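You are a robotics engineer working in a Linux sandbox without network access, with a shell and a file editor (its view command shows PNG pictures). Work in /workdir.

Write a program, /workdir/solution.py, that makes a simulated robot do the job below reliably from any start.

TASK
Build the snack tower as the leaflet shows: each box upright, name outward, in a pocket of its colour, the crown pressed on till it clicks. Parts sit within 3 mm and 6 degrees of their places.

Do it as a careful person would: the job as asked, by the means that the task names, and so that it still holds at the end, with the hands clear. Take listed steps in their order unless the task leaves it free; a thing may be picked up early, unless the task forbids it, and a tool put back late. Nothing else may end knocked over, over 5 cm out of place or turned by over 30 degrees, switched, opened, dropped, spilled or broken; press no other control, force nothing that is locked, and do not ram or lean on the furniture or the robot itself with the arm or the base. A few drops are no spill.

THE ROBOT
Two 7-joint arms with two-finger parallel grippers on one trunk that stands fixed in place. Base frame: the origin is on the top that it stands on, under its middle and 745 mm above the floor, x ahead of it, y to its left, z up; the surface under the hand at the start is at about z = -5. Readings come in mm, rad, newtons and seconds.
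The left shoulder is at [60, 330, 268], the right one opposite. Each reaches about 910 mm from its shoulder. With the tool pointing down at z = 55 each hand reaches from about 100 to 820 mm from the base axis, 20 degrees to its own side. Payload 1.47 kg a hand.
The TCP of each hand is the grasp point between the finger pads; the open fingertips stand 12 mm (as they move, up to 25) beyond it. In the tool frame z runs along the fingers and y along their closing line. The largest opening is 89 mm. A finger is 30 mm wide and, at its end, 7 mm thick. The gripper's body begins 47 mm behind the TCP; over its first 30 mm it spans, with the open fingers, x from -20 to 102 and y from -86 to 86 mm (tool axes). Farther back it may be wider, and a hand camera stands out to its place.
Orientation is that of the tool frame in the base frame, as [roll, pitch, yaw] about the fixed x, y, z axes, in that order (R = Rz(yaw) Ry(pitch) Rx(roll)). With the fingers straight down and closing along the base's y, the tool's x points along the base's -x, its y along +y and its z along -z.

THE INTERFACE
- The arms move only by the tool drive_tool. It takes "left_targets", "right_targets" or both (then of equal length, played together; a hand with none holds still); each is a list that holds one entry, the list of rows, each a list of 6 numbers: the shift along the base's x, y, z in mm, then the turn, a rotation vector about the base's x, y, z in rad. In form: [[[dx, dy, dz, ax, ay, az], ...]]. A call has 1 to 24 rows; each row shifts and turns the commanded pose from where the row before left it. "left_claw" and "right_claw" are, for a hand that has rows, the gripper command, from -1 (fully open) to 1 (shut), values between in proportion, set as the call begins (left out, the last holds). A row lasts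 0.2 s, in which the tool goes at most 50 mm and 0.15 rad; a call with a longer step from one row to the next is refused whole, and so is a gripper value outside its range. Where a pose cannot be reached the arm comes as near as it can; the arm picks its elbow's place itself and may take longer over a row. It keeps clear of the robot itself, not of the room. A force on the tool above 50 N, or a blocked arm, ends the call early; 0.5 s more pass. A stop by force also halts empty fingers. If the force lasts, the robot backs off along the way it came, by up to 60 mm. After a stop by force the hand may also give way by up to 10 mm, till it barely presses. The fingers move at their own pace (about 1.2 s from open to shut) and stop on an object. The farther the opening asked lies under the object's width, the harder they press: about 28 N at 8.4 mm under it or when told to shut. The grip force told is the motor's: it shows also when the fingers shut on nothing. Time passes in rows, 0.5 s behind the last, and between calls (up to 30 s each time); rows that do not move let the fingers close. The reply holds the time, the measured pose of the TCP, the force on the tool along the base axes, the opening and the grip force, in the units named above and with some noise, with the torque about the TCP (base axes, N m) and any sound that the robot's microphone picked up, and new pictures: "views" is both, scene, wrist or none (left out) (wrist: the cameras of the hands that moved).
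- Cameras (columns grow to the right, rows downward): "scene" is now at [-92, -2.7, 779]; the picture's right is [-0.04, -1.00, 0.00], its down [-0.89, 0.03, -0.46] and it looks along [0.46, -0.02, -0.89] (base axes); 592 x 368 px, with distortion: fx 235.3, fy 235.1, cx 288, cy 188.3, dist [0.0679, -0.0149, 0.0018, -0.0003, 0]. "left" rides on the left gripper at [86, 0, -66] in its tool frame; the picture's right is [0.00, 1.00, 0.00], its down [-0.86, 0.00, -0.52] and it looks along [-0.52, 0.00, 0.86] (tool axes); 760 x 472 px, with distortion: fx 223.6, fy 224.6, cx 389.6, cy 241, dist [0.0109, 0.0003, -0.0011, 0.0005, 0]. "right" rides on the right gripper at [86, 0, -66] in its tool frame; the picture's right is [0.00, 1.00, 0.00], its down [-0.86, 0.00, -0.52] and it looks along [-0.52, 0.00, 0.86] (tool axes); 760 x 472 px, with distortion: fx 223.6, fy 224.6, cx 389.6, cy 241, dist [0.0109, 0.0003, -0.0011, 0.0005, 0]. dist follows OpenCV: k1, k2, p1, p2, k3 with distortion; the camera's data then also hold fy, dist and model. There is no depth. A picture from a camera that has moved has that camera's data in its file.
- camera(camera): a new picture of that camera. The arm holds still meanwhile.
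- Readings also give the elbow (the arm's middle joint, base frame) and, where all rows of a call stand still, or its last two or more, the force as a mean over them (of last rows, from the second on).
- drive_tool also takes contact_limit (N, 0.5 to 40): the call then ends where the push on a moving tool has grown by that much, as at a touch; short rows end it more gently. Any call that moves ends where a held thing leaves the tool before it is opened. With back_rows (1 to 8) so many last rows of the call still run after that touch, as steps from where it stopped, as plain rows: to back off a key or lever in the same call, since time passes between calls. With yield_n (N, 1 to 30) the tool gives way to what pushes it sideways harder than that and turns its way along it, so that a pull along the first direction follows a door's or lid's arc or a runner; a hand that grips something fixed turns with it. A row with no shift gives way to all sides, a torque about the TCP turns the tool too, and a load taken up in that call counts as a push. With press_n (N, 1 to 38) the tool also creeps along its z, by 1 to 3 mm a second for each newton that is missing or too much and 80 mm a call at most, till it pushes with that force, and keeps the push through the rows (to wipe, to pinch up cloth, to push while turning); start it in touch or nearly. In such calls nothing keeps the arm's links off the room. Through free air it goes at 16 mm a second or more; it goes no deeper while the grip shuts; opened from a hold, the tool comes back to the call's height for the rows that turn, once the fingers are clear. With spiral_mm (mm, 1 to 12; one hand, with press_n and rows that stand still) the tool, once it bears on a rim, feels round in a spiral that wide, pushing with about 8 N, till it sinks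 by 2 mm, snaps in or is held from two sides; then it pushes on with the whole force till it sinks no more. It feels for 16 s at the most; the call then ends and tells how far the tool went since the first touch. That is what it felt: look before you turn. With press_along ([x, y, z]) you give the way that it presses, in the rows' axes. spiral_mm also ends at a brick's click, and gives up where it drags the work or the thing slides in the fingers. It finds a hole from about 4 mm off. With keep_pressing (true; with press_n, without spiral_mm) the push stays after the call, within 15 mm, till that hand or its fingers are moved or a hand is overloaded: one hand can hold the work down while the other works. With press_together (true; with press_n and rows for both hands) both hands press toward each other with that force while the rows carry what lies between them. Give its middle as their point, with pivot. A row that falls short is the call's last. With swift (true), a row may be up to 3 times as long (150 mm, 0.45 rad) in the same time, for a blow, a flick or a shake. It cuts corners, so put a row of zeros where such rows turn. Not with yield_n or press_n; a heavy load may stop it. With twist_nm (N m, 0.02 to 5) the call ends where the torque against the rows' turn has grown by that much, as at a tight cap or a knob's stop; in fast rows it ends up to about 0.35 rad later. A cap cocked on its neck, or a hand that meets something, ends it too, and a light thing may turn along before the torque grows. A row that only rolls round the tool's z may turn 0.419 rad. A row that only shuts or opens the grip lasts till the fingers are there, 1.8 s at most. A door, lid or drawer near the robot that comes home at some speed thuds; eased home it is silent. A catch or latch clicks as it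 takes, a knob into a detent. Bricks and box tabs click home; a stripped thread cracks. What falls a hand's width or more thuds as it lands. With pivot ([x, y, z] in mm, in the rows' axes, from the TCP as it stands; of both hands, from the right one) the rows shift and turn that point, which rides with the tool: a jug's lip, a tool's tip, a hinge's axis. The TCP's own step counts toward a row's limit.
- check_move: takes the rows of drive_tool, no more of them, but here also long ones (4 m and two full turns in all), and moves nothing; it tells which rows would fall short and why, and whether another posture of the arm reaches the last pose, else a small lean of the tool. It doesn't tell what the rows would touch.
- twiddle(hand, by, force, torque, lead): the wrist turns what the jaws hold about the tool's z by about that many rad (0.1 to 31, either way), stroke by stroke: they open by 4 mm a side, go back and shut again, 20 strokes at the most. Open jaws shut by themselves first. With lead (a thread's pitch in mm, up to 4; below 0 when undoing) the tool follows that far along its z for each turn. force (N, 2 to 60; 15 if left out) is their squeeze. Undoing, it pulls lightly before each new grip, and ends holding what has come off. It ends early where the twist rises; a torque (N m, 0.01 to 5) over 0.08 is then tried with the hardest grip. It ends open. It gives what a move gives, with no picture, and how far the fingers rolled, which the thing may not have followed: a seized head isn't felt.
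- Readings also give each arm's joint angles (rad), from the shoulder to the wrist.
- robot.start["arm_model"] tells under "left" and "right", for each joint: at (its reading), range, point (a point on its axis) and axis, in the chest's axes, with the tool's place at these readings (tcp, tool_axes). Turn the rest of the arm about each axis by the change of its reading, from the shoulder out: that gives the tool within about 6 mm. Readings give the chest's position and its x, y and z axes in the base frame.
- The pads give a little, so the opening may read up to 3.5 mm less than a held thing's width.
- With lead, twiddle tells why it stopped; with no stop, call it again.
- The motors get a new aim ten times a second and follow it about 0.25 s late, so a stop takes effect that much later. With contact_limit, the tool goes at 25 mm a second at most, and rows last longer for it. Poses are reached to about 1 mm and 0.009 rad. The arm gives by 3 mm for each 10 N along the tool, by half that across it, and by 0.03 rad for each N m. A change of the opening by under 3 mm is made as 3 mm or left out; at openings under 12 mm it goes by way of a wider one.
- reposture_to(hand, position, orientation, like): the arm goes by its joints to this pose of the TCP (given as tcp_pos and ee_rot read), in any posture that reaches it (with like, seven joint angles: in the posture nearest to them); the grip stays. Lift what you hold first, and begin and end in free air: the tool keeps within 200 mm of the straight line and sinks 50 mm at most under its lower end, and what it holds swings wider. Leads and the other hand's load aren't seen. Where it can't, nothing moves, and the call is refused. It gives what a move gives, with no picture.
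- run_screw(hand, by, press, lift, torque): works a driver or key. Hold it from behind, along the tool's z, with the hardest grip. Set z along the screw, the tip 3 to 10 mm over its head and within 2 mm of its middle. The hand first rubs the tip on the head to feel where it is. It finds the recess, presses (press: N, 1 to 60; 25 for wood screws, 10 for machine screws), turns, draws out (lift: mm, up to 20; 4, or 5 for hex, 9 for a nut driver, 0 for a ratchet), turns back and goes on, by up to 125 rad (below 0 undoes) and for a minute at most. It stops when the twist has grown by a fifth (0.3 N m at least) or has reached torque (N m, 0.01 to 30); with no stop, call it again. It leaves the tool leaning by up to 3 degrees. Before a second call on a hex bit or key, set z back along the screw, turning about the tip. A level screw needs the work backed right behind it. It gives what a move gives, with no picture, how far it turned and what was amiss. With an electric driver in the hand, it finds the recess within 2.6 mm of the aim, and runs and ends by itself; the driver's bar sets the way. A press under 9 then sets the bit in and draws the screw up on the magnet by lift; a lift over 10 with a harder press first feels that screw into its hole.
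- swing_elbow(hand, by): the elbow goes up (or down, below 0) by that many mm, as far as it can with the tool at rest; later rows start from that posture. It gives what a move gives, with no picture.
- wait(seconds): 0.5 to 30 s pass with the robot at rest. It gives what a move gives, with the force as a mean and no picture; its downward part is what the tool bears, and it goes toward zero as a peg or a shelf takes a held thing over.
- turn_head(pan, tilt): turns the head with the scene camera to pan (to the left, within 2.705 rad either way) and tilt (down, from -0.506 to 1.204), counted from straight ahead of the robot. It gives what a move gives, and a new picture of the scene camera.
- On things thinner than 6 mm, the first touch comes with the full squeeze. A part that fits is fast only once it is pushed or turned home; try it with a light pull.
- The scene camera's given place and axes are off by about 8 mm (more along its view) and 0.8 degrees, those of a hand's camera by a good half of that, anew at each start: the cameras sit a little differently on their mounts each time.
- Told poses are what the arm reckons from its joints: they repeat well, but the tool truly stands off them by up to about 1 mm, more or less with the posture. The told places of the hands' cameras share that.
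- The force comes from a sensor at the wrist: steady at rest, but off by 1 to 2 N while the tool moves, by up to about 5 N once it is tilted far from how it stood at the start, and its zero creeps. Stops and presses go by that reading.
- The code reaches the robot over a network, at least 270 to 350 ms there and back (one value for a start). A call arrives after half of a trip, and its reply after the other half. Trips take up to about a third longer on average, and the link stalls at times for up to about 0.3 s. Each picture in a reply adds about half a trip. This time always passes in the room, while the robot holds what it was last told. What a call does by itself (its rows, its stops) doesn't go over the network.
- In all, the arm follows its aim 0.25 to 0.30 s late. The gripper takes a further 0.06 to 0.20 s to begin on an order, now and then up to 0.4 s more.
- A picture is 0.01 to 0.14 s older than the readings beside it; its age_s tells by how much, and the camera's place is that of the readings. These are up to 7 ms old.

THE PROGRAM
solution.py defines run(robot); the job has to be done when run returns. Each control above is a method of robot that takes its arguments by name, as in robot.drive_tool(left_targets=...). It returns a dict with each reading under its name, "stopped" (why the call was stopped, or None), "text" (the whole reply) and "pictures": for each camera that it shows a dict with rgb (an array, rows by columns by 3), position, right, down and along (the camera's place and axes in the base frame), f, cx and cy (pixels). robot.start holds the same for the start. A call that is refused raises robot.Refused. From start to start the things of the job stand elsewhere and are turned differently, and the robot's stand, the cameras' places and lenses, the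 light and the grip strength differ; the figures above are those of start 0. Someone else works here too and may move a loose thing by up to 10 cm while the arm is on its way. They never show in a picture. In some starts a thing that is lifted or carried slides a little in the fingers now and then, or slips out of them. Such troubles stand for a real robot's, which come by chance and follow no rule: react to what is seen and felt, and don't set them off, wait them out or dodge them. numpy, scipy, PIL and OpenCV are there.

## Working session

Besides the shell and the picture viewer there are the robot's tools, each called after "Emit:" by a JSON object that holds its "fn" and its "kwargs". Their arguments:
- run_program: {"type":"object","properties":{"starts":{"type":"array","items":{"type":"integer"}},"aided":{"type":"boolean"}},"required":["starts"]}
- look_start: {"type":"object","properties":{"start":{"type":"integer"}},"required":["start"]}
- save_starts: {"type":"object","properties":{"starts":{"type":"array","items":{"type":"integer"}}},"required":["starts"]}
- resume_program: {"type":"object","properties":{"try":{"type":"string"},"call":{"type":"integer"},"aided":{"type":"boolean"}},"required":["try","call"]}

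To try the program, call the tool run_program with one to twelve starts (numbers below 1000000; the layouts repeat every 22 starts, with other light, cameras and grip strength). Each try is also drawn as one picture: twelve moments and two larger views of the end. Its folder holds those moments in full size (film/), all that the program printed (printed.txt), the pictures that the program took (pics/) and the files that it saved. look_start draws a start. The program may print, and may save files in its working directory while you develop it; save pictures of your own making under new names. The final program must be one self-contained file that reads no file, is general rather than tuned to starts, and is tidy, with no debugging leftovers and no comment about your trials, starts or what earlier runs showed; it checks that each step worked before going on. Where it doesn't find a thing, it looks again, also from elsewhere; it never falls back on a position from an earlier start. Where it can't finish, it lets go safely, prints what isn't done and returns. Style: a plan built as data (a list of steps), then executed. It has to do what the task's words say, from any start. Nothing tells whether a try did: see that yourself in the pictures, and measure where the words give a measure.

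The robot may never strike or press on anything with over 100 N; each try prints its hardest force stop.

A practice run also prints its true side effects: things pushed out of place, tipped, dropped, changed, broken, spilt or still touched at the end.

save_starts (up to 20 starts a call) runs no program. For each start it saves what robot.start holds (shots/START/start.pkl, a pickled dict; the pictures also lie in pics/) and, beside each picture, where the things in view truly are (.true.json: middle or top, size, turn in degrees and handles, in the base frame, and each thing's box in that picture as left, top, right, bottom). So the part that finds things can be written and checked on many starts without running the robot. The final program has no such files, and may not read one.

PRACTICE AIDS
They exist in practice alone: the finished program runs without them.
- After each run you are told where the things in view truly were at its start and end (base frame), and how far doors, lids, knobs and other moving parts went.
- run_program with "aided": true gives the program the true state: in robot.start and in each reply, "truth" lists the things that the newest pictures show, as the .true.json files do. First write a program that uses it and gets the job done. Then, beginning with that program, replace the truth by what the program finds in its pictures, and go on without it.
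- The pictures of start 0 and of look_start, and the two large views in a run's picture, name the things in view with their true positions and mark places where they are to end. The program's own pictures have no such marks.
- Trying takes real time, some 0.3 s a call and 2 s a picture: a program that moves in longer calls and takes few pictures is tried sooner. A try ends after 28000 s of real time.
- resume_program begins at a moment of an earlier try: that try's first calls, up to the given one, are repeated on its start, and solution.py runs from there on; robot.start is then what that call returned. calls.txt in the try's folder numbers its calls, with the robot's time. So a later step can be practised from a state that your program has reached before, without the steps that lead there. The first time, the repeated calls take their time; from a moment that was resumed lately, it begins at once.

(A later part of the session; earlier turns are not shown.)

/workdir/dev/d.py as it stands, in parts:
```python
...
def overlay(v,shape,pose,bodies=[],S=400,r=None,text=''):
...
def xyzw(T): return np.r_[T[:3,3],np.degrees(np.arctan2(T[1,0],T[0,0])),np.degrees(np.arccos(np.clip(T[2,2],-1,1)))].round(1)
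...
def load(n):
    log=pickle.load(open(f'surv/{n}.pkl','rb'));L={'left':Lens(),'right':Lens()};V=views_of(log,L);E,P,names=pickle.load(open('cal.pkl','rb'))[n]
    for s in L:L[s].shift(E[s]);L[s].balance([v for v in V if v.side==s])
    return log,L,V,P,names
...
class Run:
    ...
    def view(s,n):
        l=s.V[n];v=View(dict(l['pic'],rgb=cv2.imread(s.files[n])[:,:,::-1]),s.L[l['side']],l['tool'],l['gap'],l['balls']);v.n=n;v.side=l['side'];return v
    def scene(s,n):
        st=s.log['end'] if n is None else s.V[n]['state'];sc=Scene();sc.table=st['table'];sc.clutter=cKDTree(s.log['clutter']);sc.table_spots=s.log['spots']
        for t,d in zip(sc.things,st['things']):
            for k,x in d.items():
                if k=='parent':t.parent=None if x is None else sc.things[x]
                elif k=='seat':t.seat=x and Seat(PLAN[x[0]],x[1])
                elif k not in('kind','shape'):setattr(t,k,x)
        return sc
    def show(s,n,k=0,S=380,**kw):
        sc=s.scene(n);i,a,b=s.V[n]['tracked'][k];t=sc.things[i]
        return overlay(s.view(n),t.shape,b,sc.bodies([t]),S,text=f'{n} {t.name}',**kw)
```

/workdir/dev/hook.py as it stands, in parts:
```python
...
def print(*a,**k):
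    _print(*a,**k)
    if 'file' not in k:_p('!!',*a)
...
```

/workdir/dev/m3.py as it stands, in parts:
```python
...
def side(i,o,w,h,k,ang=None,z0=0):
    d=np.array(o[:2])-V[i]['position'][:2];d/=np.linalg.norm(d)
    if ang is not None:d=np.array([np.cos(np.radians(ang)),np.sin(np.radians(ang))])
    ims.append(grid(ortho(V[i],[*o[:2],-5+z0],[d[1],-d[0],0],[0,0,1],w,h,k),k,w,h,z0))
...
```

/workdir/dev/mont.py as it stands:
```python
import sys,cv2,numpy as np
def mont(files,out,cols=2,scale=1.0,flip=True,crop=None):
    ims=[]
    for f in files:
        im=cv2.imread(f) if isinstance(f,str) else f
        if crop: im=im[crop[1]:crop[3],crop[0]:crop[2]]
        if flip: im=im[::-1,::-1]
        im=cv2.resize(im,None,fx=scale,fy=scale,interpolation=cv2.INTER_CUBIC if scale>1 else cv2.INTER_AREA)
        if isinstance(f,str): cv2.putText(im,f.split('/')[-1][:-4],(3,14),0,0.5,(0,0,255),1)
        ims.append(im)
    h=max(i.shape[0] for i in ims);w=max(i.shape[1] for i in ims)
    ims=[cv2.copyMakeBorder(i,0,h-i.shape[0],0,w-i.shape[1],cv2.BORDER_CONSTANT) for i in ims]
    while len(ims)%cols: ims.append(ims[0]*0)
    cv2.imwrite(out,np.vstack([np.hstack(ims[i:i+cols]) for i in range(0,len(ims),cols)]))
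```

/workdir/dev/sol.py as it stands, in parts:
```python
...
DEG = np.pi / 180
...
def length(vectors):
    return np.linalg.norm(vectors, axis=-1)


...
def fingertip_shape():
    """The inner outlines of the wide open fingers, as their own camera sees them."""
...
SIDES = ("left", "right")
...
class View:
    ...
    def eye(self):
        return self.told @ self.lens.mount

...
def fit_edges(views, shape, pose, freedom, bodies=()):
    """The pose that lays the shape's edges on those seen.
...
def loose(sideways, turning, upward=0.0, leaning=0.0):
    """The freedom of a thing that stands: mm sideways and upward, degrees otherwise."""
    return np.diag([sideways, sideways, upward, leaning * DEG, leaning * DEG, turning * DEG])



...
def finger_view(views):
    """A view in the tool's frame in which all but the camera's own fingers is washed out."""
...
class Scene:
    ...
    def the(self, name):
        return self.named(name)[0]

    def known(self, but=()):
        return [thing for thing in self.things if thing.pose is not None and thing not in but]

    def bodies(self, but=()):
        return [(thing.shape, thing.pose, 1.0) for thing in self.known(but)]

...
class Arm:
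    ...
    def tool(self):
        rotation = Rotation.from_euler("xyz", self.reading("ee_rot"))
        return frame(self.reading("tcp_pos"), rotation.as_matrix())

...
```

```bash
cd /workdir && sed -n 168,200p runs/016_start3/trace.txt | grep -v REFUSED| cut -c1-140; echo; sed -n 124,137p runs/016_start5/trace.txt | cut -c1-140; echo;  sed -n 226,238p runs/016_start2/trace.txt | cut -c1-140; grep "track base" runs/016_start3/trace.txt | cut -c1-100 | tail -22; grep -B3 -A3 -n "call" runs/016_start3/trace.txt | grep -v "^.*MOVE" | grep "   call" 
```

```text
   track base [76] OK m1.71 q1.59 s0.76 w2815 [ 0.4  0.4 -0.  -0.  -0.  -0. ]
   feel (2, 4) True [ 0.   0.3  3.2  0.   0.  -0.1] [-0.1  0.2  1.1]
   track green box [77] OK m1.51 q0.76 s1.05 w667 [-1.2 -1.3  0.  -0.   0.  -1.9]
MOVE call 291 t636 large hoop left 0 c13 w52 g3 lean 15/15 [ 266.3 -329.1  -11. ] [ 269.2 -120.    19. ]
!! fit large hoop: the left hand did not get where it was sent
MOVE call 299 t648 large hoop left RELAY c8 w52 g3 lean 30/30 [ 266.3 -329.1  -11. ] [320.  98. -11.]
!! fit large hoop: the left hand did not get where it was sent
MOVE call 301 t653 large hoop left RELAY c8 w4 g8 lean 0/0 [ 266.3 -329.1  -11. ] [320.  98. -11.]
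   track large hoop [81] OK m1.58 q1.02 s0.97 w3037 [-0.8  0.8 -0.  -0.  -0.  -0. ]
   track small hoop [81] OK m1.70 q0.86 s1.18 w425 [-4.7 -1.9  0.   0.   0.   0. ]
   track large hoop [82] OK m1.46 q1.03 s0.84 w4839 [-0.1  0.5  0.  -0.   0.  -0. ]
   feel (5,) False [-0.1 -0.1 -0.5  0.  -0.2 -0. ] [-0.1  0.2  0.3]
   held gap 4.4 F 25.6 [-0.1  0.  -0.2  0.   0.   0. ]
   track large hoop [83] OK m1.42 q0.94 s0.86 w6026 [ 0.2 -0.2 -1.2 -0.1 -0.2 -0.1]
   feel (5,) False [-0.1  0.3  0.5  0.3  0.1 -0.1] [0.1 0.1 0.5]
   track large hoop [84] OK m1.63 q1.10 s0.97 w6808 [-0.1 -0.2 -0.5  0.2  0.1  0.1]
   feel (2, 4) True [-0.1  0.2  3.3  0.   0.  -0.1] [-0.1  0.2  0.6]
   track large hoop [85] OK m1.63 q1.04 s1.00 w3055 [-0.2 -0.6 -0.  -0.  -0.   0. ]
MOVE call 319 t692 large hoop left 0 c2 w52 g0 lean 0/0 [320.1  98.6 -11. ] [ 269.2 -120.    19. ]
   track large hoop [86] OK m1.59 q1.05 s0.96 w2591 [-1.6  0.5 -0.   0.   0.   0. ]
   track large hoop [87] OK m1.42 q0.98 s0.83 w3940 [ 0.3  0.1 -0.   0.  -0.   0. ]
   feel (5,) False [ 0.4  0.2 -1.   0.1  0.2  0. ] [-0.1  0.   0.2]
   held gap 52.4 F 22.1 [0.3 0.  0.2 0.  0.  0. ]
   track large hoop [88] LOST m0.68 q1.13 s0.00 w2710 [0. 0. 0. 0. 0. 0.]
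!! fit large hoop: the large hoop has shifted in the hand
   track large hoop [89] LOST m0.47 q0.79 s0.00 w2707 [0. 0. 0. 0. 0. 0.]
!! fit large hoop: the large hoop has shifted in the hand
   track large hoop [90] LOST m0.46 q0.76 s0.00 w2976 [0. 0. 0. 0. 0. 0.]
!! fit large hoop: the large hoop has shifted in the hand

   track green box [59] OK m1.82 q0.82 s1.33 w1225 [ 0.3  0.  -0.9  0.   0.2  0. ]
   track base [59] OK m1.81 q1.44 s0.95 w4565 [ 0.2 -0.  -0.1 -0.1 -0.  -0.2]
   feel (2, 4) True [-0.4  0.5  1.1 -0.2  0.3  0.1] [-0.5 -0.6  0.8]
   track green box [60] OK m1.99 q1.37 s1.17 w1043 [-0.3  0.6  0.2 -0.2  0.  -0.4]
MOVE call 213 t460 large hoop right 0 c14 w52 g3 lean 15/15 [ 320.3 -609.1   -8.1] [ 326.3 -403.8   21.9]
   track large hoop [64] OK m1.63 q1.02 s1.02 w2335 [-0.2  0.2 -0.1  0.   0.  -0. ]
   track large hoop [65] OK m1.36 q0.95 s0.79 w4233 [ 0.2 -0.1  0.   0.  -0.  -0. ]
   feel (5,) False [-0.3  0.1 -0.2 -0.1  0.1 -0.1] [-0.3  0.   0.1]
   held gap 51.3 F 27.4 [0.6 0.  0.2 0.  0.  0. ]
   track large hoop [66] LOST m0.64 q1.07 s0.00 w2549 [0. 0. 0. 0. 0. 0.]
!! fit large hoop: the large hoop has shifted in the hand
   track large hoop [67] LOST m0.41 q0.68 s0.00 w2787 [0. 0. 0. 0. 0. 0.]
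!! fit large hoop: the large hoop has shifted in the hand
   track large hoop [68] LOST m0.56 q0.93 s0.00 w2473 [0. 0. 0. 0. 0. 0.]

   feel (5,) False [ 0.2 -0.  -0.8  0.3  0.1  0.1] [ 0.4  0.4 -0.1]
   track tier [105] OK m1.49 q0.90 s0.95 w9006 [-0.4 -0.2  0.6  0.2  0.1 -0.1]
   feel (2, 4) True [ 0.5 -0.2  1.7 -0.1 -0.3  0.3] [0.2 0.2 0.7]
   track tier [106] OK m1.97 q1.41 s1.12 w3961 [ 1.5  0.2 -0.   0.  -0.   0. ]
MOVE call 384 t730 tier right 0 c0 w24 g0 lean 0/0 [ 508.2 -503.4   -5.7] [ 390.4 -301.3   87.3]
   track tier [107] OK m2.01 q1.48 s1.13 w3489 [ 0. -0. -0.  0. -0.  0.]
   track tier [108] LOST m-0.35 q-0.70 s0.07 w7904 [-0.4  0.3  0.   0.  -0.   0.2]
!! fit tier: a part is no longer where it was
MOVE call 396 t752 tier right 0 c0 w24 g0 lean 0/0 [ 568.8 -499.5   -5.7] [ 390.4 -301.3   87.3]
   track tier [112] OK m1.89 q1.26 s1.13 w4131 [ 0.2  0.  -0.   0.  -0.   0. ]
   track tier [113] OK m1.76 q1.19 s1.04 w7182 [-0.  -0.3  0.   0.   0.   0. ]
   feel (5,) False [-0.2  0.5 -0.8  0.   0.1 -0. ] [0.4 0.2 0.5]
   held gap 24.1 F 22.4 [-0.5  0.  -0.4  0.   0.   0. ]
   track base [28] OK m1.55 q1.41 s0.71 w14697 [-2.6 -1.6 -0.   0.  -0.  -0.8]
   track base [29] OK m1.61 q1.44 s0.75 w14041 [-0.  -0.   0.   0.  -0.  -0.2]
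   track base [33] OK m1.81 q1.44 s0.95 w6507 [-0.5 -0.3 -0.   0.  -0.   0.3]
   track base [34] OK m1.48 q1.21 s0.76 w11452 [ 0.8 -0.3 -0.   0.  -0.   0.2]
   track base [38] OK m1.69 q1.32 s0.90 w6545 [ 1.1  1.1  0.   0.   0.  -0.2]
   track base [39] OK m1.58 q1.43 s0.72 w7772 [ 0.6  0.2 -0.  -0.  -0.  -0.7]
   track base [43] OK m1.78 q1.40 s0.94 w4908 [ 1.  -0.   0.  -0.  -0.   0.6]
   track base [44] OK m1.62 q1.47 s0.74 w7143 [ 0.4  0.2 -0.  -0.  -0.  -0.2]
   track base [48] OK m1.53 q1.26 s0.78 w5543 [ 0.9 -1.1 -0.   0.   0.   0.5]
   track base [49] OK m1.54 q1.40 s0.71 w8607 [ 1.1  1.1  0.   0.  -0.  -1. ]
   track base [50] OK m1.56 q1.50 s0.66 w7874 [ 0.  -0.  -0.  -0.  -0.  -0.8]
   track base [54] OK m1.30 q1.19 s0.59 w3444 [-0.1 -1.4 -0.   0.   0.  -0.8]
   track base [55] OK m1.34 q0.59 s0.99 w3729 [-1.5 -2.5  0.   0.   0.   0.3]
   track base [59] OK m1.61 q1.40 s0.77 w4842 [ 1.4  0.9  0.  -0.  -0.   0.6]
   track base [60] OK m1.23 q1.12 s0.56 w7550 [ 0.2 -0.4 -0.  -0.   0.  -0.2]
   track base [61] OK m1.25 q1.12 s0.58 w6559 [-0.  -0.4 -0.   0.  -0.   0.1]
   track base [65] OK m1.88 q1.60 s0.92 w3691 [-0.6  0.5 -0.   0.  -0.  -0.1]
   track base [66] OK m1.58 q1.41 s0.73 w6800 [ 0.3 -0.3 -0.   0.  -0.   0.1]
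   track base [70] OK m2.04 q1.80 s0.96 w3609 [-0.8 -0.4  0.   0.  -0.   0. ]
   track base [71] OK m1.85 q1.73 s0.81 w6060 [ 0.1 -0.   0.   0.  -0.  -0.1]
   track base [75] OK m2.13 q1.88 s1.00 w2687 [ 0.6  0.2 -0.   0.  -0.   0.3]
   track base [76] OK m1.71 q1.59 s0.76 w2815 [ 0.4  0.4 -0.  -0.  -0.  -0. ]
50:   call 87 drive_tool stopped in row 3 (left hand): it sank and bears again, or is held from two sides; the commanded pose is now the measured one None
103:   call 169 drive_tool stopped in row 3 (right hand): it sank and bears again, or is held from two sides; the commanded pose is now the measured one None
132:   call 218 drive_tool stopped in row 3 (right hand): it sank and bears again, or is held from two sides; the commanded pose is now the measured one None
```

```bash
cd /workdir && sed -n 1,3p runs/016_start3/trace.txt | cut -c1-150; sed -n 19,62p runs/016_start3/trace.txt | cut -c1-130; cat > /tmp/a.py <<'E'
import sys;sys.path.insert(0,'/workdir/dev')
from d import *
for n in (0,1,2,3,5,6):
    r=Run(f'016_start{n}');tr=[t for t in r.V[0]['truth']+r.V[8]['truth']+r.V[10]['truth'] if t['name']=='tower base'][0]
    print(n,r.log['end']['table'].round(2),tr['foot_top_z'],tr['centre'],xyzw(r.V[16]['state']['things'][0]['pose']) if len(r.V)>16 else '',[np.r_[r.L[s].error[:3],r.L[s].error[3:]/DEG] for s in SIDES])
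E
cd dev; OMP_NUM_THREADS=1 python3 /tmp/a.py
```

```text
   track base [0, 1, 2, 3, 4, 5, 6, 7, 8, 9, 10, 11, 12, 13, 14, 15] OK m1.63 q0.93 s1.08 w41006 [ 0. -0. -0.  0. -0.  0.]
   track tier [0, 1, 2, 3, 4, 5, 6, 7, 8, 9, 10, 11, 12, 13, 14, 15] OK m1.64 q0.94 s1.08 w9279 [ 0.  0. -0. -0.  0. -0.]
   track large hoop [0, 1, 2, 3, 4, 5, 6, 7, 8, 9, 10, 11, 12, 13, 14, 15] OK m1.71 q1.08 s1.07 w8900 [-0.1  0.1  0.   0.  -0.   0. ]
   track holder [0, 1, 2, 3, 4, 5, 6, 7, 8, 9, 10, 11, 12, 13, 14, 15] OK m1.52 q0.98 s0.93 w7016 [-0.2  0.1  0.  -0.   0.  -0.1]
MOVE call 41 t113 drum right 0 c0 w56 g0 lean 0/0 [ 449.  -119.4  -11. ] [ 273.2 -114.6    3. ]
   track drum [19] OK m1.71 q1.15 s1.02 w3345 [-0.9  0.4 -0.  -0.   0.   1.3]
   track drum [20] OK m1.27 q1.09 s0.62 w7775 [ 0.7 -0.  -0.  -0.   0.  -0.1]
   feel (5,) False [-0.6 -0.2 -0.5 -0.   0.4 -0.3] [ 0.5 -0.7 -0.2]
   held gap 56.0 F 27.9 [-0.1  0.  -0.2  0.   0.   0. ]
   track drum [21] OK m1.72 q1.16 s1.03 w10785 [ 1.4  0.5 -3.9 -0.4 -0.1 -0.4]
   track base [21] OK m1.39 q1.13 s0.71 w9290 [ 1.2  0.8  0.   0.  -0.  -0. ]
   feel (5,) False [-0.7  0.4 -0.4 -0.2 -0.2 -0.4] [ 0.4 -0.7 -0.9]
   track drum [22] OK m1.74 q1.17 s1.04 w12242 [-0.2 -0.2  0.3  0.1 -0.1 -2.3]
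   track base [22] OK m1.30 q1.15 s0.61 w14969 [-0.4  1.  -0.  -0.   0.   0.8]
   feel (2, 4) True [-1.2  0.7 14.9  0.1  0.1  0.2] [ 0.4 -0.2 -0.9]
   track drum [23] OK m1.75 q1.17 s1.05 w10596 [ 0.2  0.2  0.3  0.   0.2 -0.3]
   track base [23] OK m1.26 q1.07 s0.62 w14931 [ 0.1  0.  -0.   0.  -0.  -1.4]
   feel (2, 4) True [-1.3  0.6 17.8  0.1  0.1 -0.9] [ 0.4 -0.1 -0.4]
   SPIRAL 62 ['the right tool went since the first touch: [-1.5, -4.1, -0.3]']
   track drum [24] OK m1.72 q1.13 s1.04 w3525 [-5.8 -1.3  0.   0.   0.   0.7]
MOVE call 65 t174 drum left 0 c0 w56 g0 lean 0/0 [ 272.6 -119.3    3. ] [ 275.2 -114.     3. ]
   track drum [25] OK m1.79 q1.13 s1.11 w3020 [ 0.3 -0.8 -0.  -0.   0.  -1.1]
   track drum [26] OK m1.60 q1.16 s0.90 w7124 [-1.2 -0.1 -0.  -0.   0.   1.3]
   feel (5,) False [ 0.5  0.7 -0.5  0.2  0.1  0.1] [ 0.  -0.1  0.3]
   held gap 56.0 F 27.0 [-1.   0.  -0.7  0.   0.   0. ]
   track drum [27] OK m1.73 q1.16 s1.04 w9706 [ 1.8  0.1 -1.7 -0.3 -0.  -0.7]
   track base [27] OK m1.38 q1.39 s0.55 w8643 [-1.9 -0.4  0.   0.   0.   1.1]
   feel (5,) False [ 1.1  1.2 -0.8  0.1 -0.1 -0.2] [ 0.  -0.1 -0.6]
   track drum [28] OK m1.70 q1.14 s1.02 w10157 [ 0.  -0.  -0.4  0.   0.  -0.3]
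   track base [28] OK m1.55 q1.41 s0.71 w14697 [-2.6 -1.6 -0.   0.  -0.  -0.8]
   feel (2, 4) True [-0.1  0.7 16.9 -0.2  0.2 -0.2] [-0.5 -0.7 -0.8]
   track drum [29] OK m1.69 q1.13 s1.01 w10368 [ 0.1  0.   0.3  0.1 -0.   0.2]
   track base [29] OK m1.61 q1.44 s0.75 w14041 [-0.  -0.   0.   0.  -0.  -0.2]
   feel (2, 4) True [ 0.2  0.5 17.  -0.   0.2 -0.2] [-0.8 -0.2  0.3]
   call 87 drive_tool stopped in row 3 (left hand): it sank and bears again, or is held from two sides; the commanded pose is now 
   SPIRAL 87 ['the left tool went since the first touch: [-1.2, 0.2, -13.5]', 'stopped in row 3 (left hand): it sank and bears aga
   track drum [30] OK m1.82 q1.16 s1.13 w2842 [-0.5 -0.5  0.   0.  -0.   0.5]
MOVE call 90 t220 yellow box left 0 c1 w18 g0 lean 0/0 [346.  169.6 -11. ] [ 205.3 -106.8    3. ]
   track yellow box [31] OK m2.00 q1.23 s1.27 w1119 [-1.3  0.7 -0.  -0.  -0.   1. ]
   track yellow box [32] OK m1.83 q1.24 s1.09 w2403 [-0.9 -0.5 -0.   0.  -0.   1. ]
   feel (5,) False [-0.2 -0.2 -0.6  0.3 -0.3  0.3] [-0.1 -0.2  0.4]
   held gap 17.2 F 15.5 [-0.   0.  -0.4  0.   0.   0. ]
   track yellow box [33] OK m2.02 q1.24 s1.27 w2580 [ 1.3 -0.  -1.7 -0.   0.4  0. ]
   track base [33] OK m1.81 q1.44 s0.95 w6507 [-0.5 -0.3 -0.   0.  -0.   0.3]
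   feel (5,) False [-0.7  0.6 -1.2  0.1  0.  -0.1] [-0.1  0.  -0.2]
   track yellow box [34] OK m2.05 q1.23 s1.32 w1107 [ 0.7 -0.  -0.1 -0.  -0.1  0. ]
   track base [34] OK m1.48 q1.21 s0.76 w11452 [ 0.8 -0.3 -0.   0.  -0.   0.2]
0 -4.43 [-5.0, 26.0] [293.0, 7.0, 10.0] [293.7   7.3  -4.4 -76.9   0. ] [array([ 1.06,  0.85,  0.7 , -0.55,  0.05, -0.2 ]), array([ 3.63,  0.07, -2.61,  0.24,  0.19,  0.49])]
1 -6.21 [-6.0, 24.0] [321.0, -371.0, 9.0] [ 320.8 -370.7   -6.2 -179.4    0. ] [array([ 0.53, -2.65,  3.1 , -0.34,  0.48,  0.19]), array([ 2.18,  2.18, -0.14, -0.07, -0.1 ,  0.29])]
2 -5.71 [-5.0, 25.0] [390.0, -300.0, 10.0] [ 390.5 -300.2   -5.7  -72.     0. ] [array([ 3.07, -2.48, 12.89,  0.01, -0.38,  0.36]), array([-7.83,  2.09,  6.06, -0.36, -0.36, -0.32])]
3 -10.98 [-10.0, 21.0] [273.0, -114.0, 6.0] [ 273.2 -114.6  -11.  -100.     0. ] [array([ -6.06,   9.33, -11.37,  -0.13,  -0.06,  -0.37]), array([ 3.26,  1.38, -5.39,  0.23, -0.12,  0.36])]
5 -8.11 [-8.0, 22.0] [326.0, -403.0, 7.0] [ 325.7 -403.5   -8.1  -84.7    0. ] [array([-5.35,  6.04,  8.56,  0.44, -0.04,  0.53]), array([-5.16, -0.28,  2.5 ,  0.04, -0.22, -0.1 ])]
6 -0.5 [-1.0, 29.0] [326.0, -225.0, 14.0] [ 326.1 -224.6   -0.5  -85.3    0. ] [array([ 2.67,  2.96,  1.08, -0.01,  0.23, -0.32]), array([ 2.3 ,  1.04, -4.56,  0.11, -0.48, -0.54])]
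```

```bash
cd /workdir/dev && cat > /tmp/a.py <<'E'
import sys;sys.path.insert(0,'/workdir/dev')
from d import *
C=pickle.load(open('cal.pkl','rb'))
ims=[]
for n in (0,1,2,3,5,6):
    r=Run(f'016_start{n}');E=C[n][0];print(n,[np.r_[E[s][:3],E[s][3:]/DEG] for s in SIDES],C[n][1][0][2,3])
    if n in(2,3,5):
      for s in SIDES:
        v=finger_view([r.view(i) for i in range(16) if r.V[i]['side']==s]);v.rgb=np.sqrt(v.light*255).astype(np.uint8)
        f=fit_edges([v],fingertip_shape(),v.tool,loose(1,0,4));print('  ',s,f.pose[:3,3],f.support,f.count)
        ims.append(overlay(v,fingertip_shape(),v.tool,S=600,text=f'{n}{s}')[200:400])
cv2.imwrite('/tmp/a.png',np.vstack([np.hstack(ims[i:i+2]) for i in (0,2,4)]))
E
OMP_NUM_THREADS=1 python3 /tmp/a.py
```

```text
0 [array([ 1.  ,  0.59,  0.94, -0.58,  0.05, -0.18]), array([ 3.72,  0.15, -2.41,  0.24,  0.18,  0.49])] -4.512303302264753
1 [array([ 0.6 , -2.6 ,  3.23, -0.32,  0.44,  0.16]), array([ 2.19,  2.25,  0.19, -0.04, -0.12,  0.29])] -6.628485764058578
2 [array([ 2.99, -2.41, 13.05, -0.01, -0.39,  0.33]), array([-7.71,  2.44,  6.01, -0.32, -0.36, -0.31])] -5.803261749298129
   left [-0.1  -0.01  0.42] 0.9863256161539329 52
   right [-0.2   0.11 -0.73] 0.9934731208003618 52
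3 [array([ -6.01,   9.32, -11.2 ,  -0.12,  -0.05,  -0.39]), array([ 3.24,  1.51, -5.29,  0.27, -0.15,  0.32])] -11.242313500360474
   left [-0.12  0.06  0.11] 0.9862436734213689 52
   right [ 0.04  0.04 -0.06] 0.9939857848789154 52
5 [array([-5.36,  6.13,  9.08,  0.44, -0.02,  0.56]), array([-4.94, -0.18,  2.68,  0.09, -0.25, -0.09])] -8.213706632105094
   left [ 0.02 -0.01 -0.06] 0.9946906812001974 52
   right [-0.07  0.01  0.06] 0.9952025085677624 52
6 [array([ 2.74,  3.1 ,  1.31,  0.01,  0.21, -0.34]), array([ 2.27,  1.1 , -4.36,  0.13, -0.48, -0.53])] -0.9391301895544473
```

View /tmp/a.png

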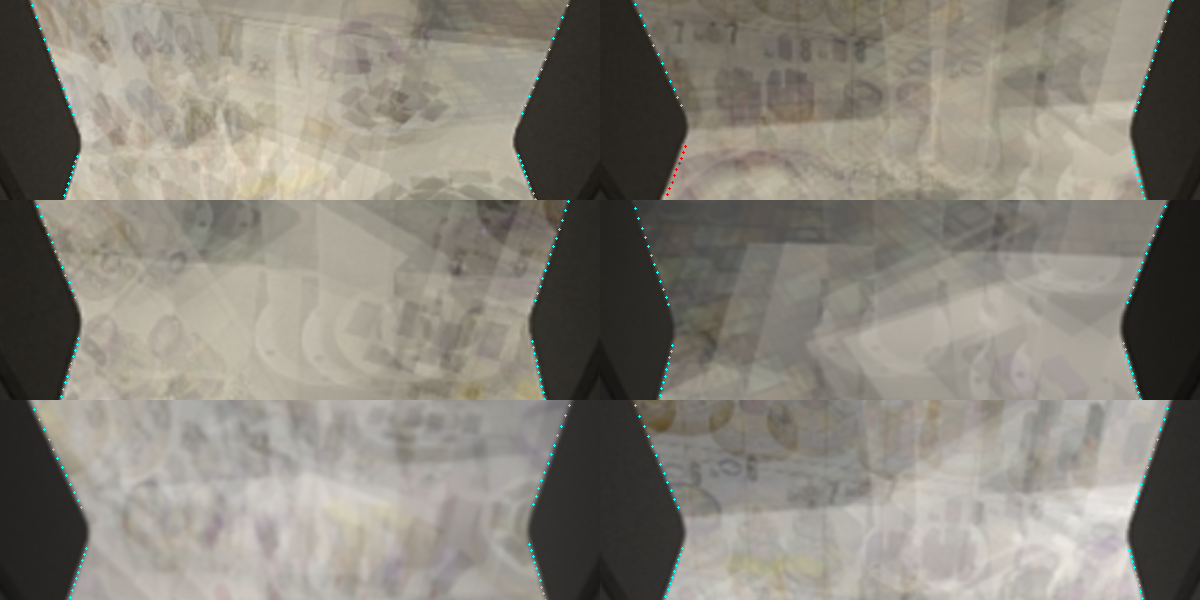

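```bash
cd /workdir/dev && cat > /tmp/a.py <<'E'
import sys;sys.path.insert(0,'/workdir/dev')
from d import *
for n in map(int,sys.argv[1:]):
    r=Run(f'016_start{n}');print(n,r.V[0]['pic']['f'],r.V[0]['pic']['dist'],r.V[10]['pic']['f'],r.V[10]['pic']['dist'])
    for i in range(0,45):
        sc=r.scene(max(i,19 if n==3 else 16));b=sc.the('base');v=r.view(i)
        f=fit_edges([v],b.shape,b.pose,loose(2,2,2,1),sc.bodies([b]))
        if f.count>120 and f.support>.6 and length(v.eye[:2,3]-b.pose[:2,3])<260:print(' ',i,v.side[0],v.eye[:3,3].round(),'hd',np.degrees(np.arctan2(-v.tool[1,0],-v.tool[0,0])).round(),xyzw(f.pose),f.pose[:2,2]/DEG,round(f.support,2),f.count)
E
OMP_NUM_THREADS=1 python3 /tmp/a.py 3 0
```

```text
3 223.6 [ 0.01  0.   -0.    0.    0.  ] 223.6 [ 0.01  0.   -0.    0.    0.  ]
  12 r [ 396. -189.  392.] hd 140.0 [ 274.6 -114.7   -8.5 -100.     0.1] [-0.12 -0.06] 0.91 328
  13 r [ 369. -220.  391.] hd 140.0 [ 274.6 -114.6   -8.4 -100.1    0.2] [-0.2  -0.13] 0.9 328
  19 r [397. -47. 247.] hd -52.0 [ 274.3 -113.7   -7.9 -100.     0.3] [-0.3  -0.07] 0.92 223
  20 r [399. -47. 166.] hd -53.0 [ 274.  -113.5   -8.1 -100.1    0.2] [-0.21 -0.07] 0.9 156
  21 r [291. -28. 261.] hd -100.0 [ 274.4 -113.2   -7.4 -100.     0.2] [-0.21 -0.07] 0.71 328
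  22 r [293. -28. 165.] hd -101.0 [ 273.7 -113.    -7.5  -99.9    0.4] [-0.31 -0.23] 0.75 283
  23 r [298. -31. 166.] hd -103.0 [ 274.  -113.    -7.9 -100.     0.3] [-0.28 -0.14] 0.93 215
  24 r [296. -36. 257.] hd -103.0 [ 273.3 -117.3   -7.6  -99.9    0.3] [-0.23 -0.21] 0.91 306
  25 l [282. -32. 268.] hd -100.0 [ 271.9 -117.7   -8.9  -99.9    0.2] [-0.03 -0.18] 0.94 297
  26 l [280. -32. 188.] hd -99.0 [ 271.8 -117.7   -8.8  -99.9    0.2] [-0.02 -0.24] 0.94 249
  27 l [283. -27. 268.] hd -99.0 [ 271.8 -117.6   -8.7  -99.9    0.4] [-0.04 -0.38] 0.81 295
  28 l [287. -29. 173.] hd -101.0 [ 271.9 -117.5   -8.9  -99.9    0.4] [-0.12 -0.38] 0.77 255
  29 l [284. -32. 174.] hd -101.0 [ 271.8 -117.6   -8.9  -99.9    0.2] [ 0.02 -0.17] 0.92 213
  30 l [282. -32. 267.] hd -101.0 [ 272.1 -117.4   -8.7  -99.9    0.2] [ 0.05 -0.24] 0.96 299
  33 l [ 196. -194.  271.] hd 81.0 [ 271.8 -117.9   -8.5  -99.9    0.2] [0.19 0.14] 0.91 296
  34 l [ 196. -193.  176.] hd 80.0 [ 271.7 -118.3   -8.7  -99.9    0.1] [ 0.11 -0.07] 0.87 227
  35 l [ 196. -192.  271.] hd 80.0 [ 271.9 -117.9   -8.6  -99.9    0.2] [0.17 0.08] 0.96 269
  38 l [ 174. -177.  271.] hd -10.0 [ 271.5 -117.9   -8.6  -99.9    0. ] [0.02 0.02] 0.88 266
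  39 l [ 174. -174.  178.] hd -10.0 [ 271.3 -118.2   -8.6  -99.9    0. ] [-0.01  0.04] 0.82 174
  40 l [ 175. -176.  274.] hd -9.0 [ 271.5 -118.    -8.6  -99.9    0.1] [ 0.06 -0.06] 0.95 233
  41 l [ 406. -107.  257.] hd -90.0 [ 272.  -117.9   -8.7  -99.9    0.2] [-0.14 -0.11] 0.94 209
  42 l [ 404. -106.  177.] hd -89.0 [ 271.8 -118.2   -8.9  -99.9    0.1] [ 0.04 -0.09] 0.9 149
  43 l [ 331. -215.  272.] hd 81.0 [ 271.8 -118.2   -8.8  -99.9    0.3] [-0.29 -0.06] 0.85 244
  44 l [ 329. -216.  177.] hd 80.0 [ 272.1 -118.6   -8.4  -99.9    0.3] [-0.28  0.11] 0.8 159
0 223.6 [ 0.01  0.   -0.    0.    0.  ] 223.6 [ 0.01  0.   -0.    0.    0.  ]
  2 l [397. 184. 386.] hd -140.0 [293.8   7.3  -3.3 -76.9   0.1] [0.06 0.05] 0.89 328
  3 l [422. 154. 386.] hd -140.0 [294.    7.3  -3.5 -76.9   0.1] [0.07 0.06] 0.88 328
  4 l [402. 121. 386.] hd -70.0 [294.3   7.6  -3.6 -76.9   0.1] [ 0.04 -0.08] 0.9 328
  5 l [440. 135. 386.] hd -70.0 [294.2   8.   -3.7 -76.9   0. ] [0.03 0.02] 0.89 328
  6 l [322. 165. 386.] hd 25.0 [293.6   7.3  -3.6 -76.9   0.2] [-0.13  0.19] 0.93 160
  7 l [305. 201. 385.] hd 25.0 [293.7   7.2  -3.4 -77.    0.3] [-0.07  0.26] 0.94 160
  12 r [ 395. -189.  388.] hd 140.0 [293.6   7.2  -3.9 -76.8   0.2] [ 0.11 -0.1 ] 0.93 328
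  13 r [ 369. -220.  388.] hd 140.0 [293.5   6.8  -3.9 -76.8   0.1] [ 0.07 -0.01] 0.94 328
  18 r [278.  94. 265.] hd -77.0 [293.3   7.1  -3.6 -76.8   0.1] [-0.05 -0.13] 0.69 328
  19 r [275.  93. 171.] hd -76.0 [293.5   7.1  -3.9 -76.9   0.1] [-0.05  0.14] 0.71 289
  20 r [276.  93. 264.] hd -76.0 [293.5   7.2  -3.6 -76.9   0.2] [-0.01 -0.19] 0.91 295
  21 r [424.  82. 254.] hd -64.0 [293.5   7.5  -3.5 -76.8   0.1] [0.02 0.08] 0.89 236
  22 r [423.  82. 174.] hd -64.0 [293.5   7.5  -3.3 -76.9   0.1] [ 0.09 -0.11] 0.9 167
  23 r [211.  79. 267.] hd -77.0 [293.4   7.1  -3.8 -76.9   0.1] [ 0.05 -0.12] 0.86 289
  24 r [211.  78. 175.] hd -77.0 [293.1   7.3  -3.8 -76.9   0.1] [0.13 0.02] 0.83 226
  25 r [211.  79. 268.] hd -77.0 [293.3   7.2  -3.6 -76.9   0.1] [0.11 0.02] 0.92 262
  26 r [301. 176. 254.] hd -170.0 [293.3   7.4  -3.3 -77.    0.1] [ 0.08 -0.07] 0.94 245
  27 r [300. 174. 174.] hd -170.0 [293.3   7.7  -3.7 -76.8   0.1] [-0.11 -0.04] 0.9 175
  28 r [222. -75. 268.] hd 13.0 [293.    7.1  -3.6 -76.8   0.2] [0.08 0.14] 0.91 263
  29 r [222. -75. 174.] hd 13.0 [293.    6.8  -3.7 -76.9   0.1] [-0.03  0.11] 0.82 182
  30 r [222. -76. 267.] hd 13.0 [293.2   6.9  -3.7 -76.8   0.1] [0.01 0.08] 0.95 238
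  31 l [ 56. -21. 249.] hd 35.0 [293.    6.4  -3.5 -77.    0.1] [-0.09  0.07] 0.95 189
  32 l [ 56. -21. 169.] hd 35.0 [293.    6.4  -3.6 -76.7   0.1] [-0.12 -0.02] 0.88 137
  33 l [443.  41. 263.] hd -167.0 [294.2   7.4  -3.6 -76.9   0.3] [0.25 0.13] 0.84 225
  34 l [443.  40. 170.] hd -167.0 [294.1   7.5  -3.9 -76.9   0.1] [0.06 0.12] 0.81 130
  35 l [443.  41. 263.] hd -167.0 [294.3   7.1  -3.6 -76.9   0.1] [-0.05  0.06] 0.92 218
  38 l [301. -27. 239.] hd 103.0 [293.6   6.3  -3.5 -76.9   0.1] [0.04 0.03] 0.97 158
  40 l [300. -27. 238.] hd 103.0 [293.6   6.5  -3.5 -76.8   0.2] [0.12 0.13] 0.95 136
  43 r [ 330. -101.  268.] hd 148.0 [293.4   6.7  -3.2 -76.8   0.3] [-0.27  0.17] 0.86 186
  44 r [ 331. -100.  176.] hd 148.0 [293.3   6.9  -3.6 -76.8   0.2] [-0.14  0.1 ] 0.81 143
```

```bash
cd /workdir/dev && cat > /tmp/a.py <<'E'
import sys;sys.path.insert(0,'/workdir/dev')
from d import *
for n in (0,1,2,3,5):
    r=Run(f'016_start{n}');out={}
    for i in range(0,60):
        sc=r.scene(max(i,19 if n==3 else 16));v=r.view(i)
        if r.V[i]['state']['arms'][v.side]['load'] is not None:continue
        for b in sc.known():
            if b.parent or length(v.eye[:2,3]-b.pose[:2,3])>(230 if b.name in('base','tier','large hoop','small hoop') else 110) or i<16 and b.name not in('base','tier'):continue
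            f=fit_edges([v],b.shape,b.pose,loose(2,2,3),sc.bodies([b]))
            if f.count>40 and f.support>.6:out.setdefault((b.name[:6],v.side[0]),[]).append(f.pose[2,3]-sc.table)
    print(n,round(sc.table,1),' '.join('%s %s %.1f±%.1f(%d) |'%(*k,np.median(z),np.std(z),len(z)) for k,z in sorted(out.items())))
E
OMP_NUM_THREADS=1 python3 /tmp/a.py
```

```text
0 -4.4 base l 1.0±0.3(9) | base r 0.8±0.2(14) | drum r 0.8±6.6(3) | green  l 1.5±5.2(7) | green  r 1.3±5.2(11) | holder l -4.2±0.0(1) | holder r -2.9±0.1(2) | large  l 0.1±0.0(1) | large  r -0.1±0.2(3) | purple l 0.9±1.1(8) | purple r 0.2±0.4(3) | tier l 0.2±0.1(2) | tier r -0.6±0.7(5) | topper l 11.9±0.0(1) | topper r 14.4±0.1(2) | yellow l 1.2±6.6(6) | yellow r 1.5±6.1(7) |
1 -6.2 base l 0.8±0.2(5) | base r 0.6±0.2(11) | drum l 1.1±6.5(3) | green  l 1.2±4.9(6) | green  r 1.0±6.1(8) | holder r -3.8±1.4(3) | large  r 0.9±0.0(1) | purple l 1.4±1.0(7) | purple r 0.7±0.9(12) | tier l -1.1±0.0(1) | tier r -1.1±0.4(8) | yellow l 0.8±4.8(6) | yellow r 1.2±6.1(9) |
2 -5.7 base l 1.0±0.0(2) | base r 1.3±0.5(18) | drum r 1.2±6.9(3) | green  l 1.8±5.7(3) | green  r 2.1±4.6(10) | holder r -2.4±0.8(2) | purple r 0.3±2.3(10) | tier r -0.2±0.3(6) | topper r 13.9±0.4(2) | yellow r 1.7±5.3(17) |
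3 -11.0 base l 2.1±0.2(11) | base r 2.6±0.3(7) | drum l 15.7±0.2(3) | drum r 3.9±6.4(3) | green  l 0.6±2.4(7) | green  r 3.7±1.4(6) | holder l -1.1±0.5(3) | large  l 1.9±0.3(3) | purple l 1.4±0.8(7) | purple r 3.3±1.8(4) | tier l 0.2±0.1(3) | tier r 1.0±0.2(3) | yellow l 2.9±6.4(17) | yellow r 4.8±5.8(3) |
5 -8.1 base l 1.0±0.0(1) | base r 0.6±0.4(18) | drum r 0.6±6.4(3) | green  l 1.0±5.8(3) | green  r 0.6±6.0(8) | holder r -0.6±1.3(2) | large  r 0.7±0.0(1) | purple l 0.7±0.3(2) | purple r -0.1±0.7(6) | tier r -0.1±0.6(6) | topper r 13.2±0.0(2) | yellow r 1.7±5.6(14) |
```

```bash
cd /workdir/dev && cat > /tmp/a.py <<'E'
import sys;sys.path.insert(0,'/workdir/dev')
from d import *
ims=[]
for n in (0,1,2,5):
    r=Run(f'016_start{n}');out=[]
    last=min([i for i,l in enumerate(r.V) if l['state']['arms'][l['side']]['load']==1]+[len(r.V)])
    for i in range(0,last):
        sc=r.scene(max(i,16));v=r.view(i);b=sc.the('tier')
        if r.V[i]['state']['arms'][v.side]['load'] is not None or length(v.eye[:2,3]-b.pose[:2,3])>200:continue
        f=fit_edges([v],b.shape,b.pose,loose(2,2,3),sc.bodies([b]))
        if f.count>100:out.append('%s h%d d%d: %.1f (%.1f %.1f)'%(v.side[0],v.eye[2,3],length(v.eye[:2,3]-b.pose[:2,3]),f.pose[2,3]-sc.table,*(f.pose[:2,3]%10)))
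        if i==last-1 and n<3:ims.append(overlay(v,b.shape,f.pose,S=600))
    print(n,' | '.join(out))
cv2.imwrite('/tmp/a.png',np.hstack(ims[:2]))
E
OMP_NUM_THREADS=1 python3 /tmp/a.py; grep -o '"name": "upper tier".\{0,260\}' <(tr -d '\n' < ../shots/0/pics/000_scene.true.json | tr -s ' ') | head -1
```

```text
0 r h388 d131: -0.6 (6.4 2.4) | r h387 d170: -1.0 (6.5 2.3) | l h263 d170: 0.3 (6.7 2.4) | l h247 d179: 0.8 (6.4 1.9) | r h248 d87: -0.6 (5.7 2.3) | r h167 d88: -0.5 (5.9 2.3)
1 r h387 d186: -1.1 (7.0 2.1) | r h387 d197: -1.6 (6.6 1.4) | r h387 d150: -1.1 (6.9 1.9) | r h387 d179: -1.1 (7.3 2.0) | r h245 d84: -0.7 (6.7 2.4) | r h164 d84: -0.5 (6.5 2.3)
2 r h381 d183: 0.1 (5.8 7.3) | r h381 d143: -0.1 (5.3 7.3) | r h382 d130: -0.4 (5.6 7.1) | r h382 d146: -0.3 (5.4 7.0) | r h259 d173: 0.3 (5.4 7.4) | r h239 d82: -0.2 (5.1 8.2) | r h159 d82: 0.3 (5.1 8.4)
5 r h383 d192: -1.4 (0.8 1.7) | r h383 d175: 0.2 (0.5 2.3) | r h384 d199: 0.0 (0.6 2.1) | r h261 d157: -0.2 (1.1 2.4)
"name": "upper tier", "centre": [506.0, -117.0, 36.0], "size": [122.0, 122.0, 82.0], "yaw": -77.0, "tilt": 0, "foot_top_z": [-5.0, 77.0], "box": [294, 134, 325, 161]}, {"name": "wafer snack box", "centre": [213.0, 163.0, 33.0], "size": [42.0, 18.0, 75.0], "yaw": -170.0, "tilt": 0
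```

View /tmp/a.png

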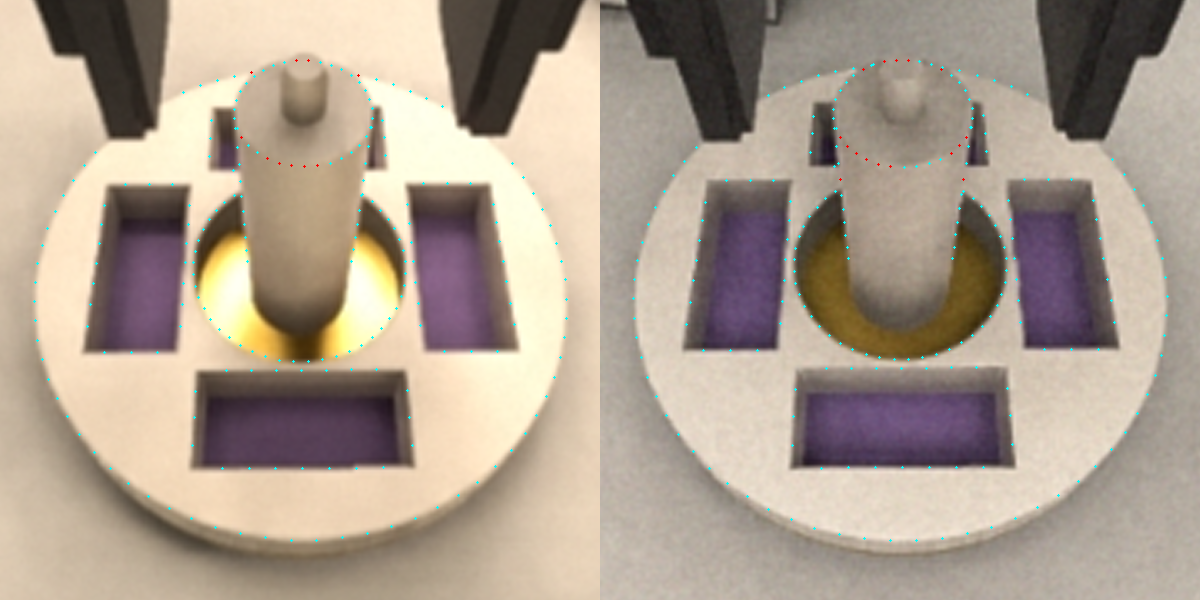

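```bash
cd /workdir/dev && cat > /tmp/a.py <<'E'
import sys;sys.path.insert(0,'/workdir/dev')
from d import *
r=Run('016_start3');a=r.view(88).rgb[::-1,::-1,::-1]
r=Run('016_start2');ix=[i for i,l in enumerate(r.V) if any(t[0]==2 for t in l.get('tracked',[])) and i>16];print(ix)
b=r.view(ix[3]).rgb[::-1,::-1,::-1]
cv2.imwrite('/tmp/a.png',np.vstack([np.hstack([a[:,80:680],b[:,80:680]]),np.hstack([r.show(ix[1],0,600),r.show(ix[4],0,600)])]))
E
OMP_NUM_THREADS=1 python3 /tmp/a.py; grep -A12 "MOVE.*large hoop" ../runs/016_start2/trace.txt | cut -c1-130
```

```text
[66, 67, 68, 69, 70]
MOVE call 229 t465 large hoop right 0 c11 w52 g0 lean 0/0 [ 152.4 -533.7   -5.7] [ 389.5 -299.7   24.3]
   track large hoop [66] OK m1.50 q1.01 s0.90 w3144 [-1.7  0.1 -0.   0.   0.   0. ]
   track large hoop [67] OK m1.29 q0.97 s0.71 w5585 [-2.4 -0.1  0.   0.  -0.   0. ]
   feel (5,) False [-0.5 -0.2 -0.7 -0.1  0.2 -0.3] [0.7 0.2 0.2]
   held gap 51.8 F 27.6 [ 0.5  0.  -0.3  0.   0.   0. ]
   track large hoop [68] OK m1.73 q1.02 s1.13 w4730 [-0.3  0.5 -0.1 -0.1 -0.1 -0.3]
   track base [68] OK m1.94 q1.47 s1.06 w2046 [-0.4 -0.8 -0.  -0.  -0.   0.7]
   feel (5,) False [-0.2  0.5  0.2 -0.1 -0.1 -0.3] [0.4 0.2 0.2]
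   track large hoop [69] OK m1.54 q0.95 s0.97 w4553 [-0.1  0.1  0.3  0.   0.2 -0. ]
   track base [69] OK m1.90 q1.53 s0.98 w2292 [-0.2  0.1 -0.   0.   0.   0. ]
   feel (2, 4) False [0.  0.3 1.2 0.  0.  0.2] [ 1.3 -0.3  1.7]
   track large hoop [70] OK m1.52 q1.01 s0.91 w1679 [ 2.4 -0.9 -0.   0.  -0.   0. ]
MOVE call 250 t509 tier right 0 c0 w24 g0 lean 0/0 [ 505.4 -503.    -5.7] [ 390.4 -301.3   87.3]
```

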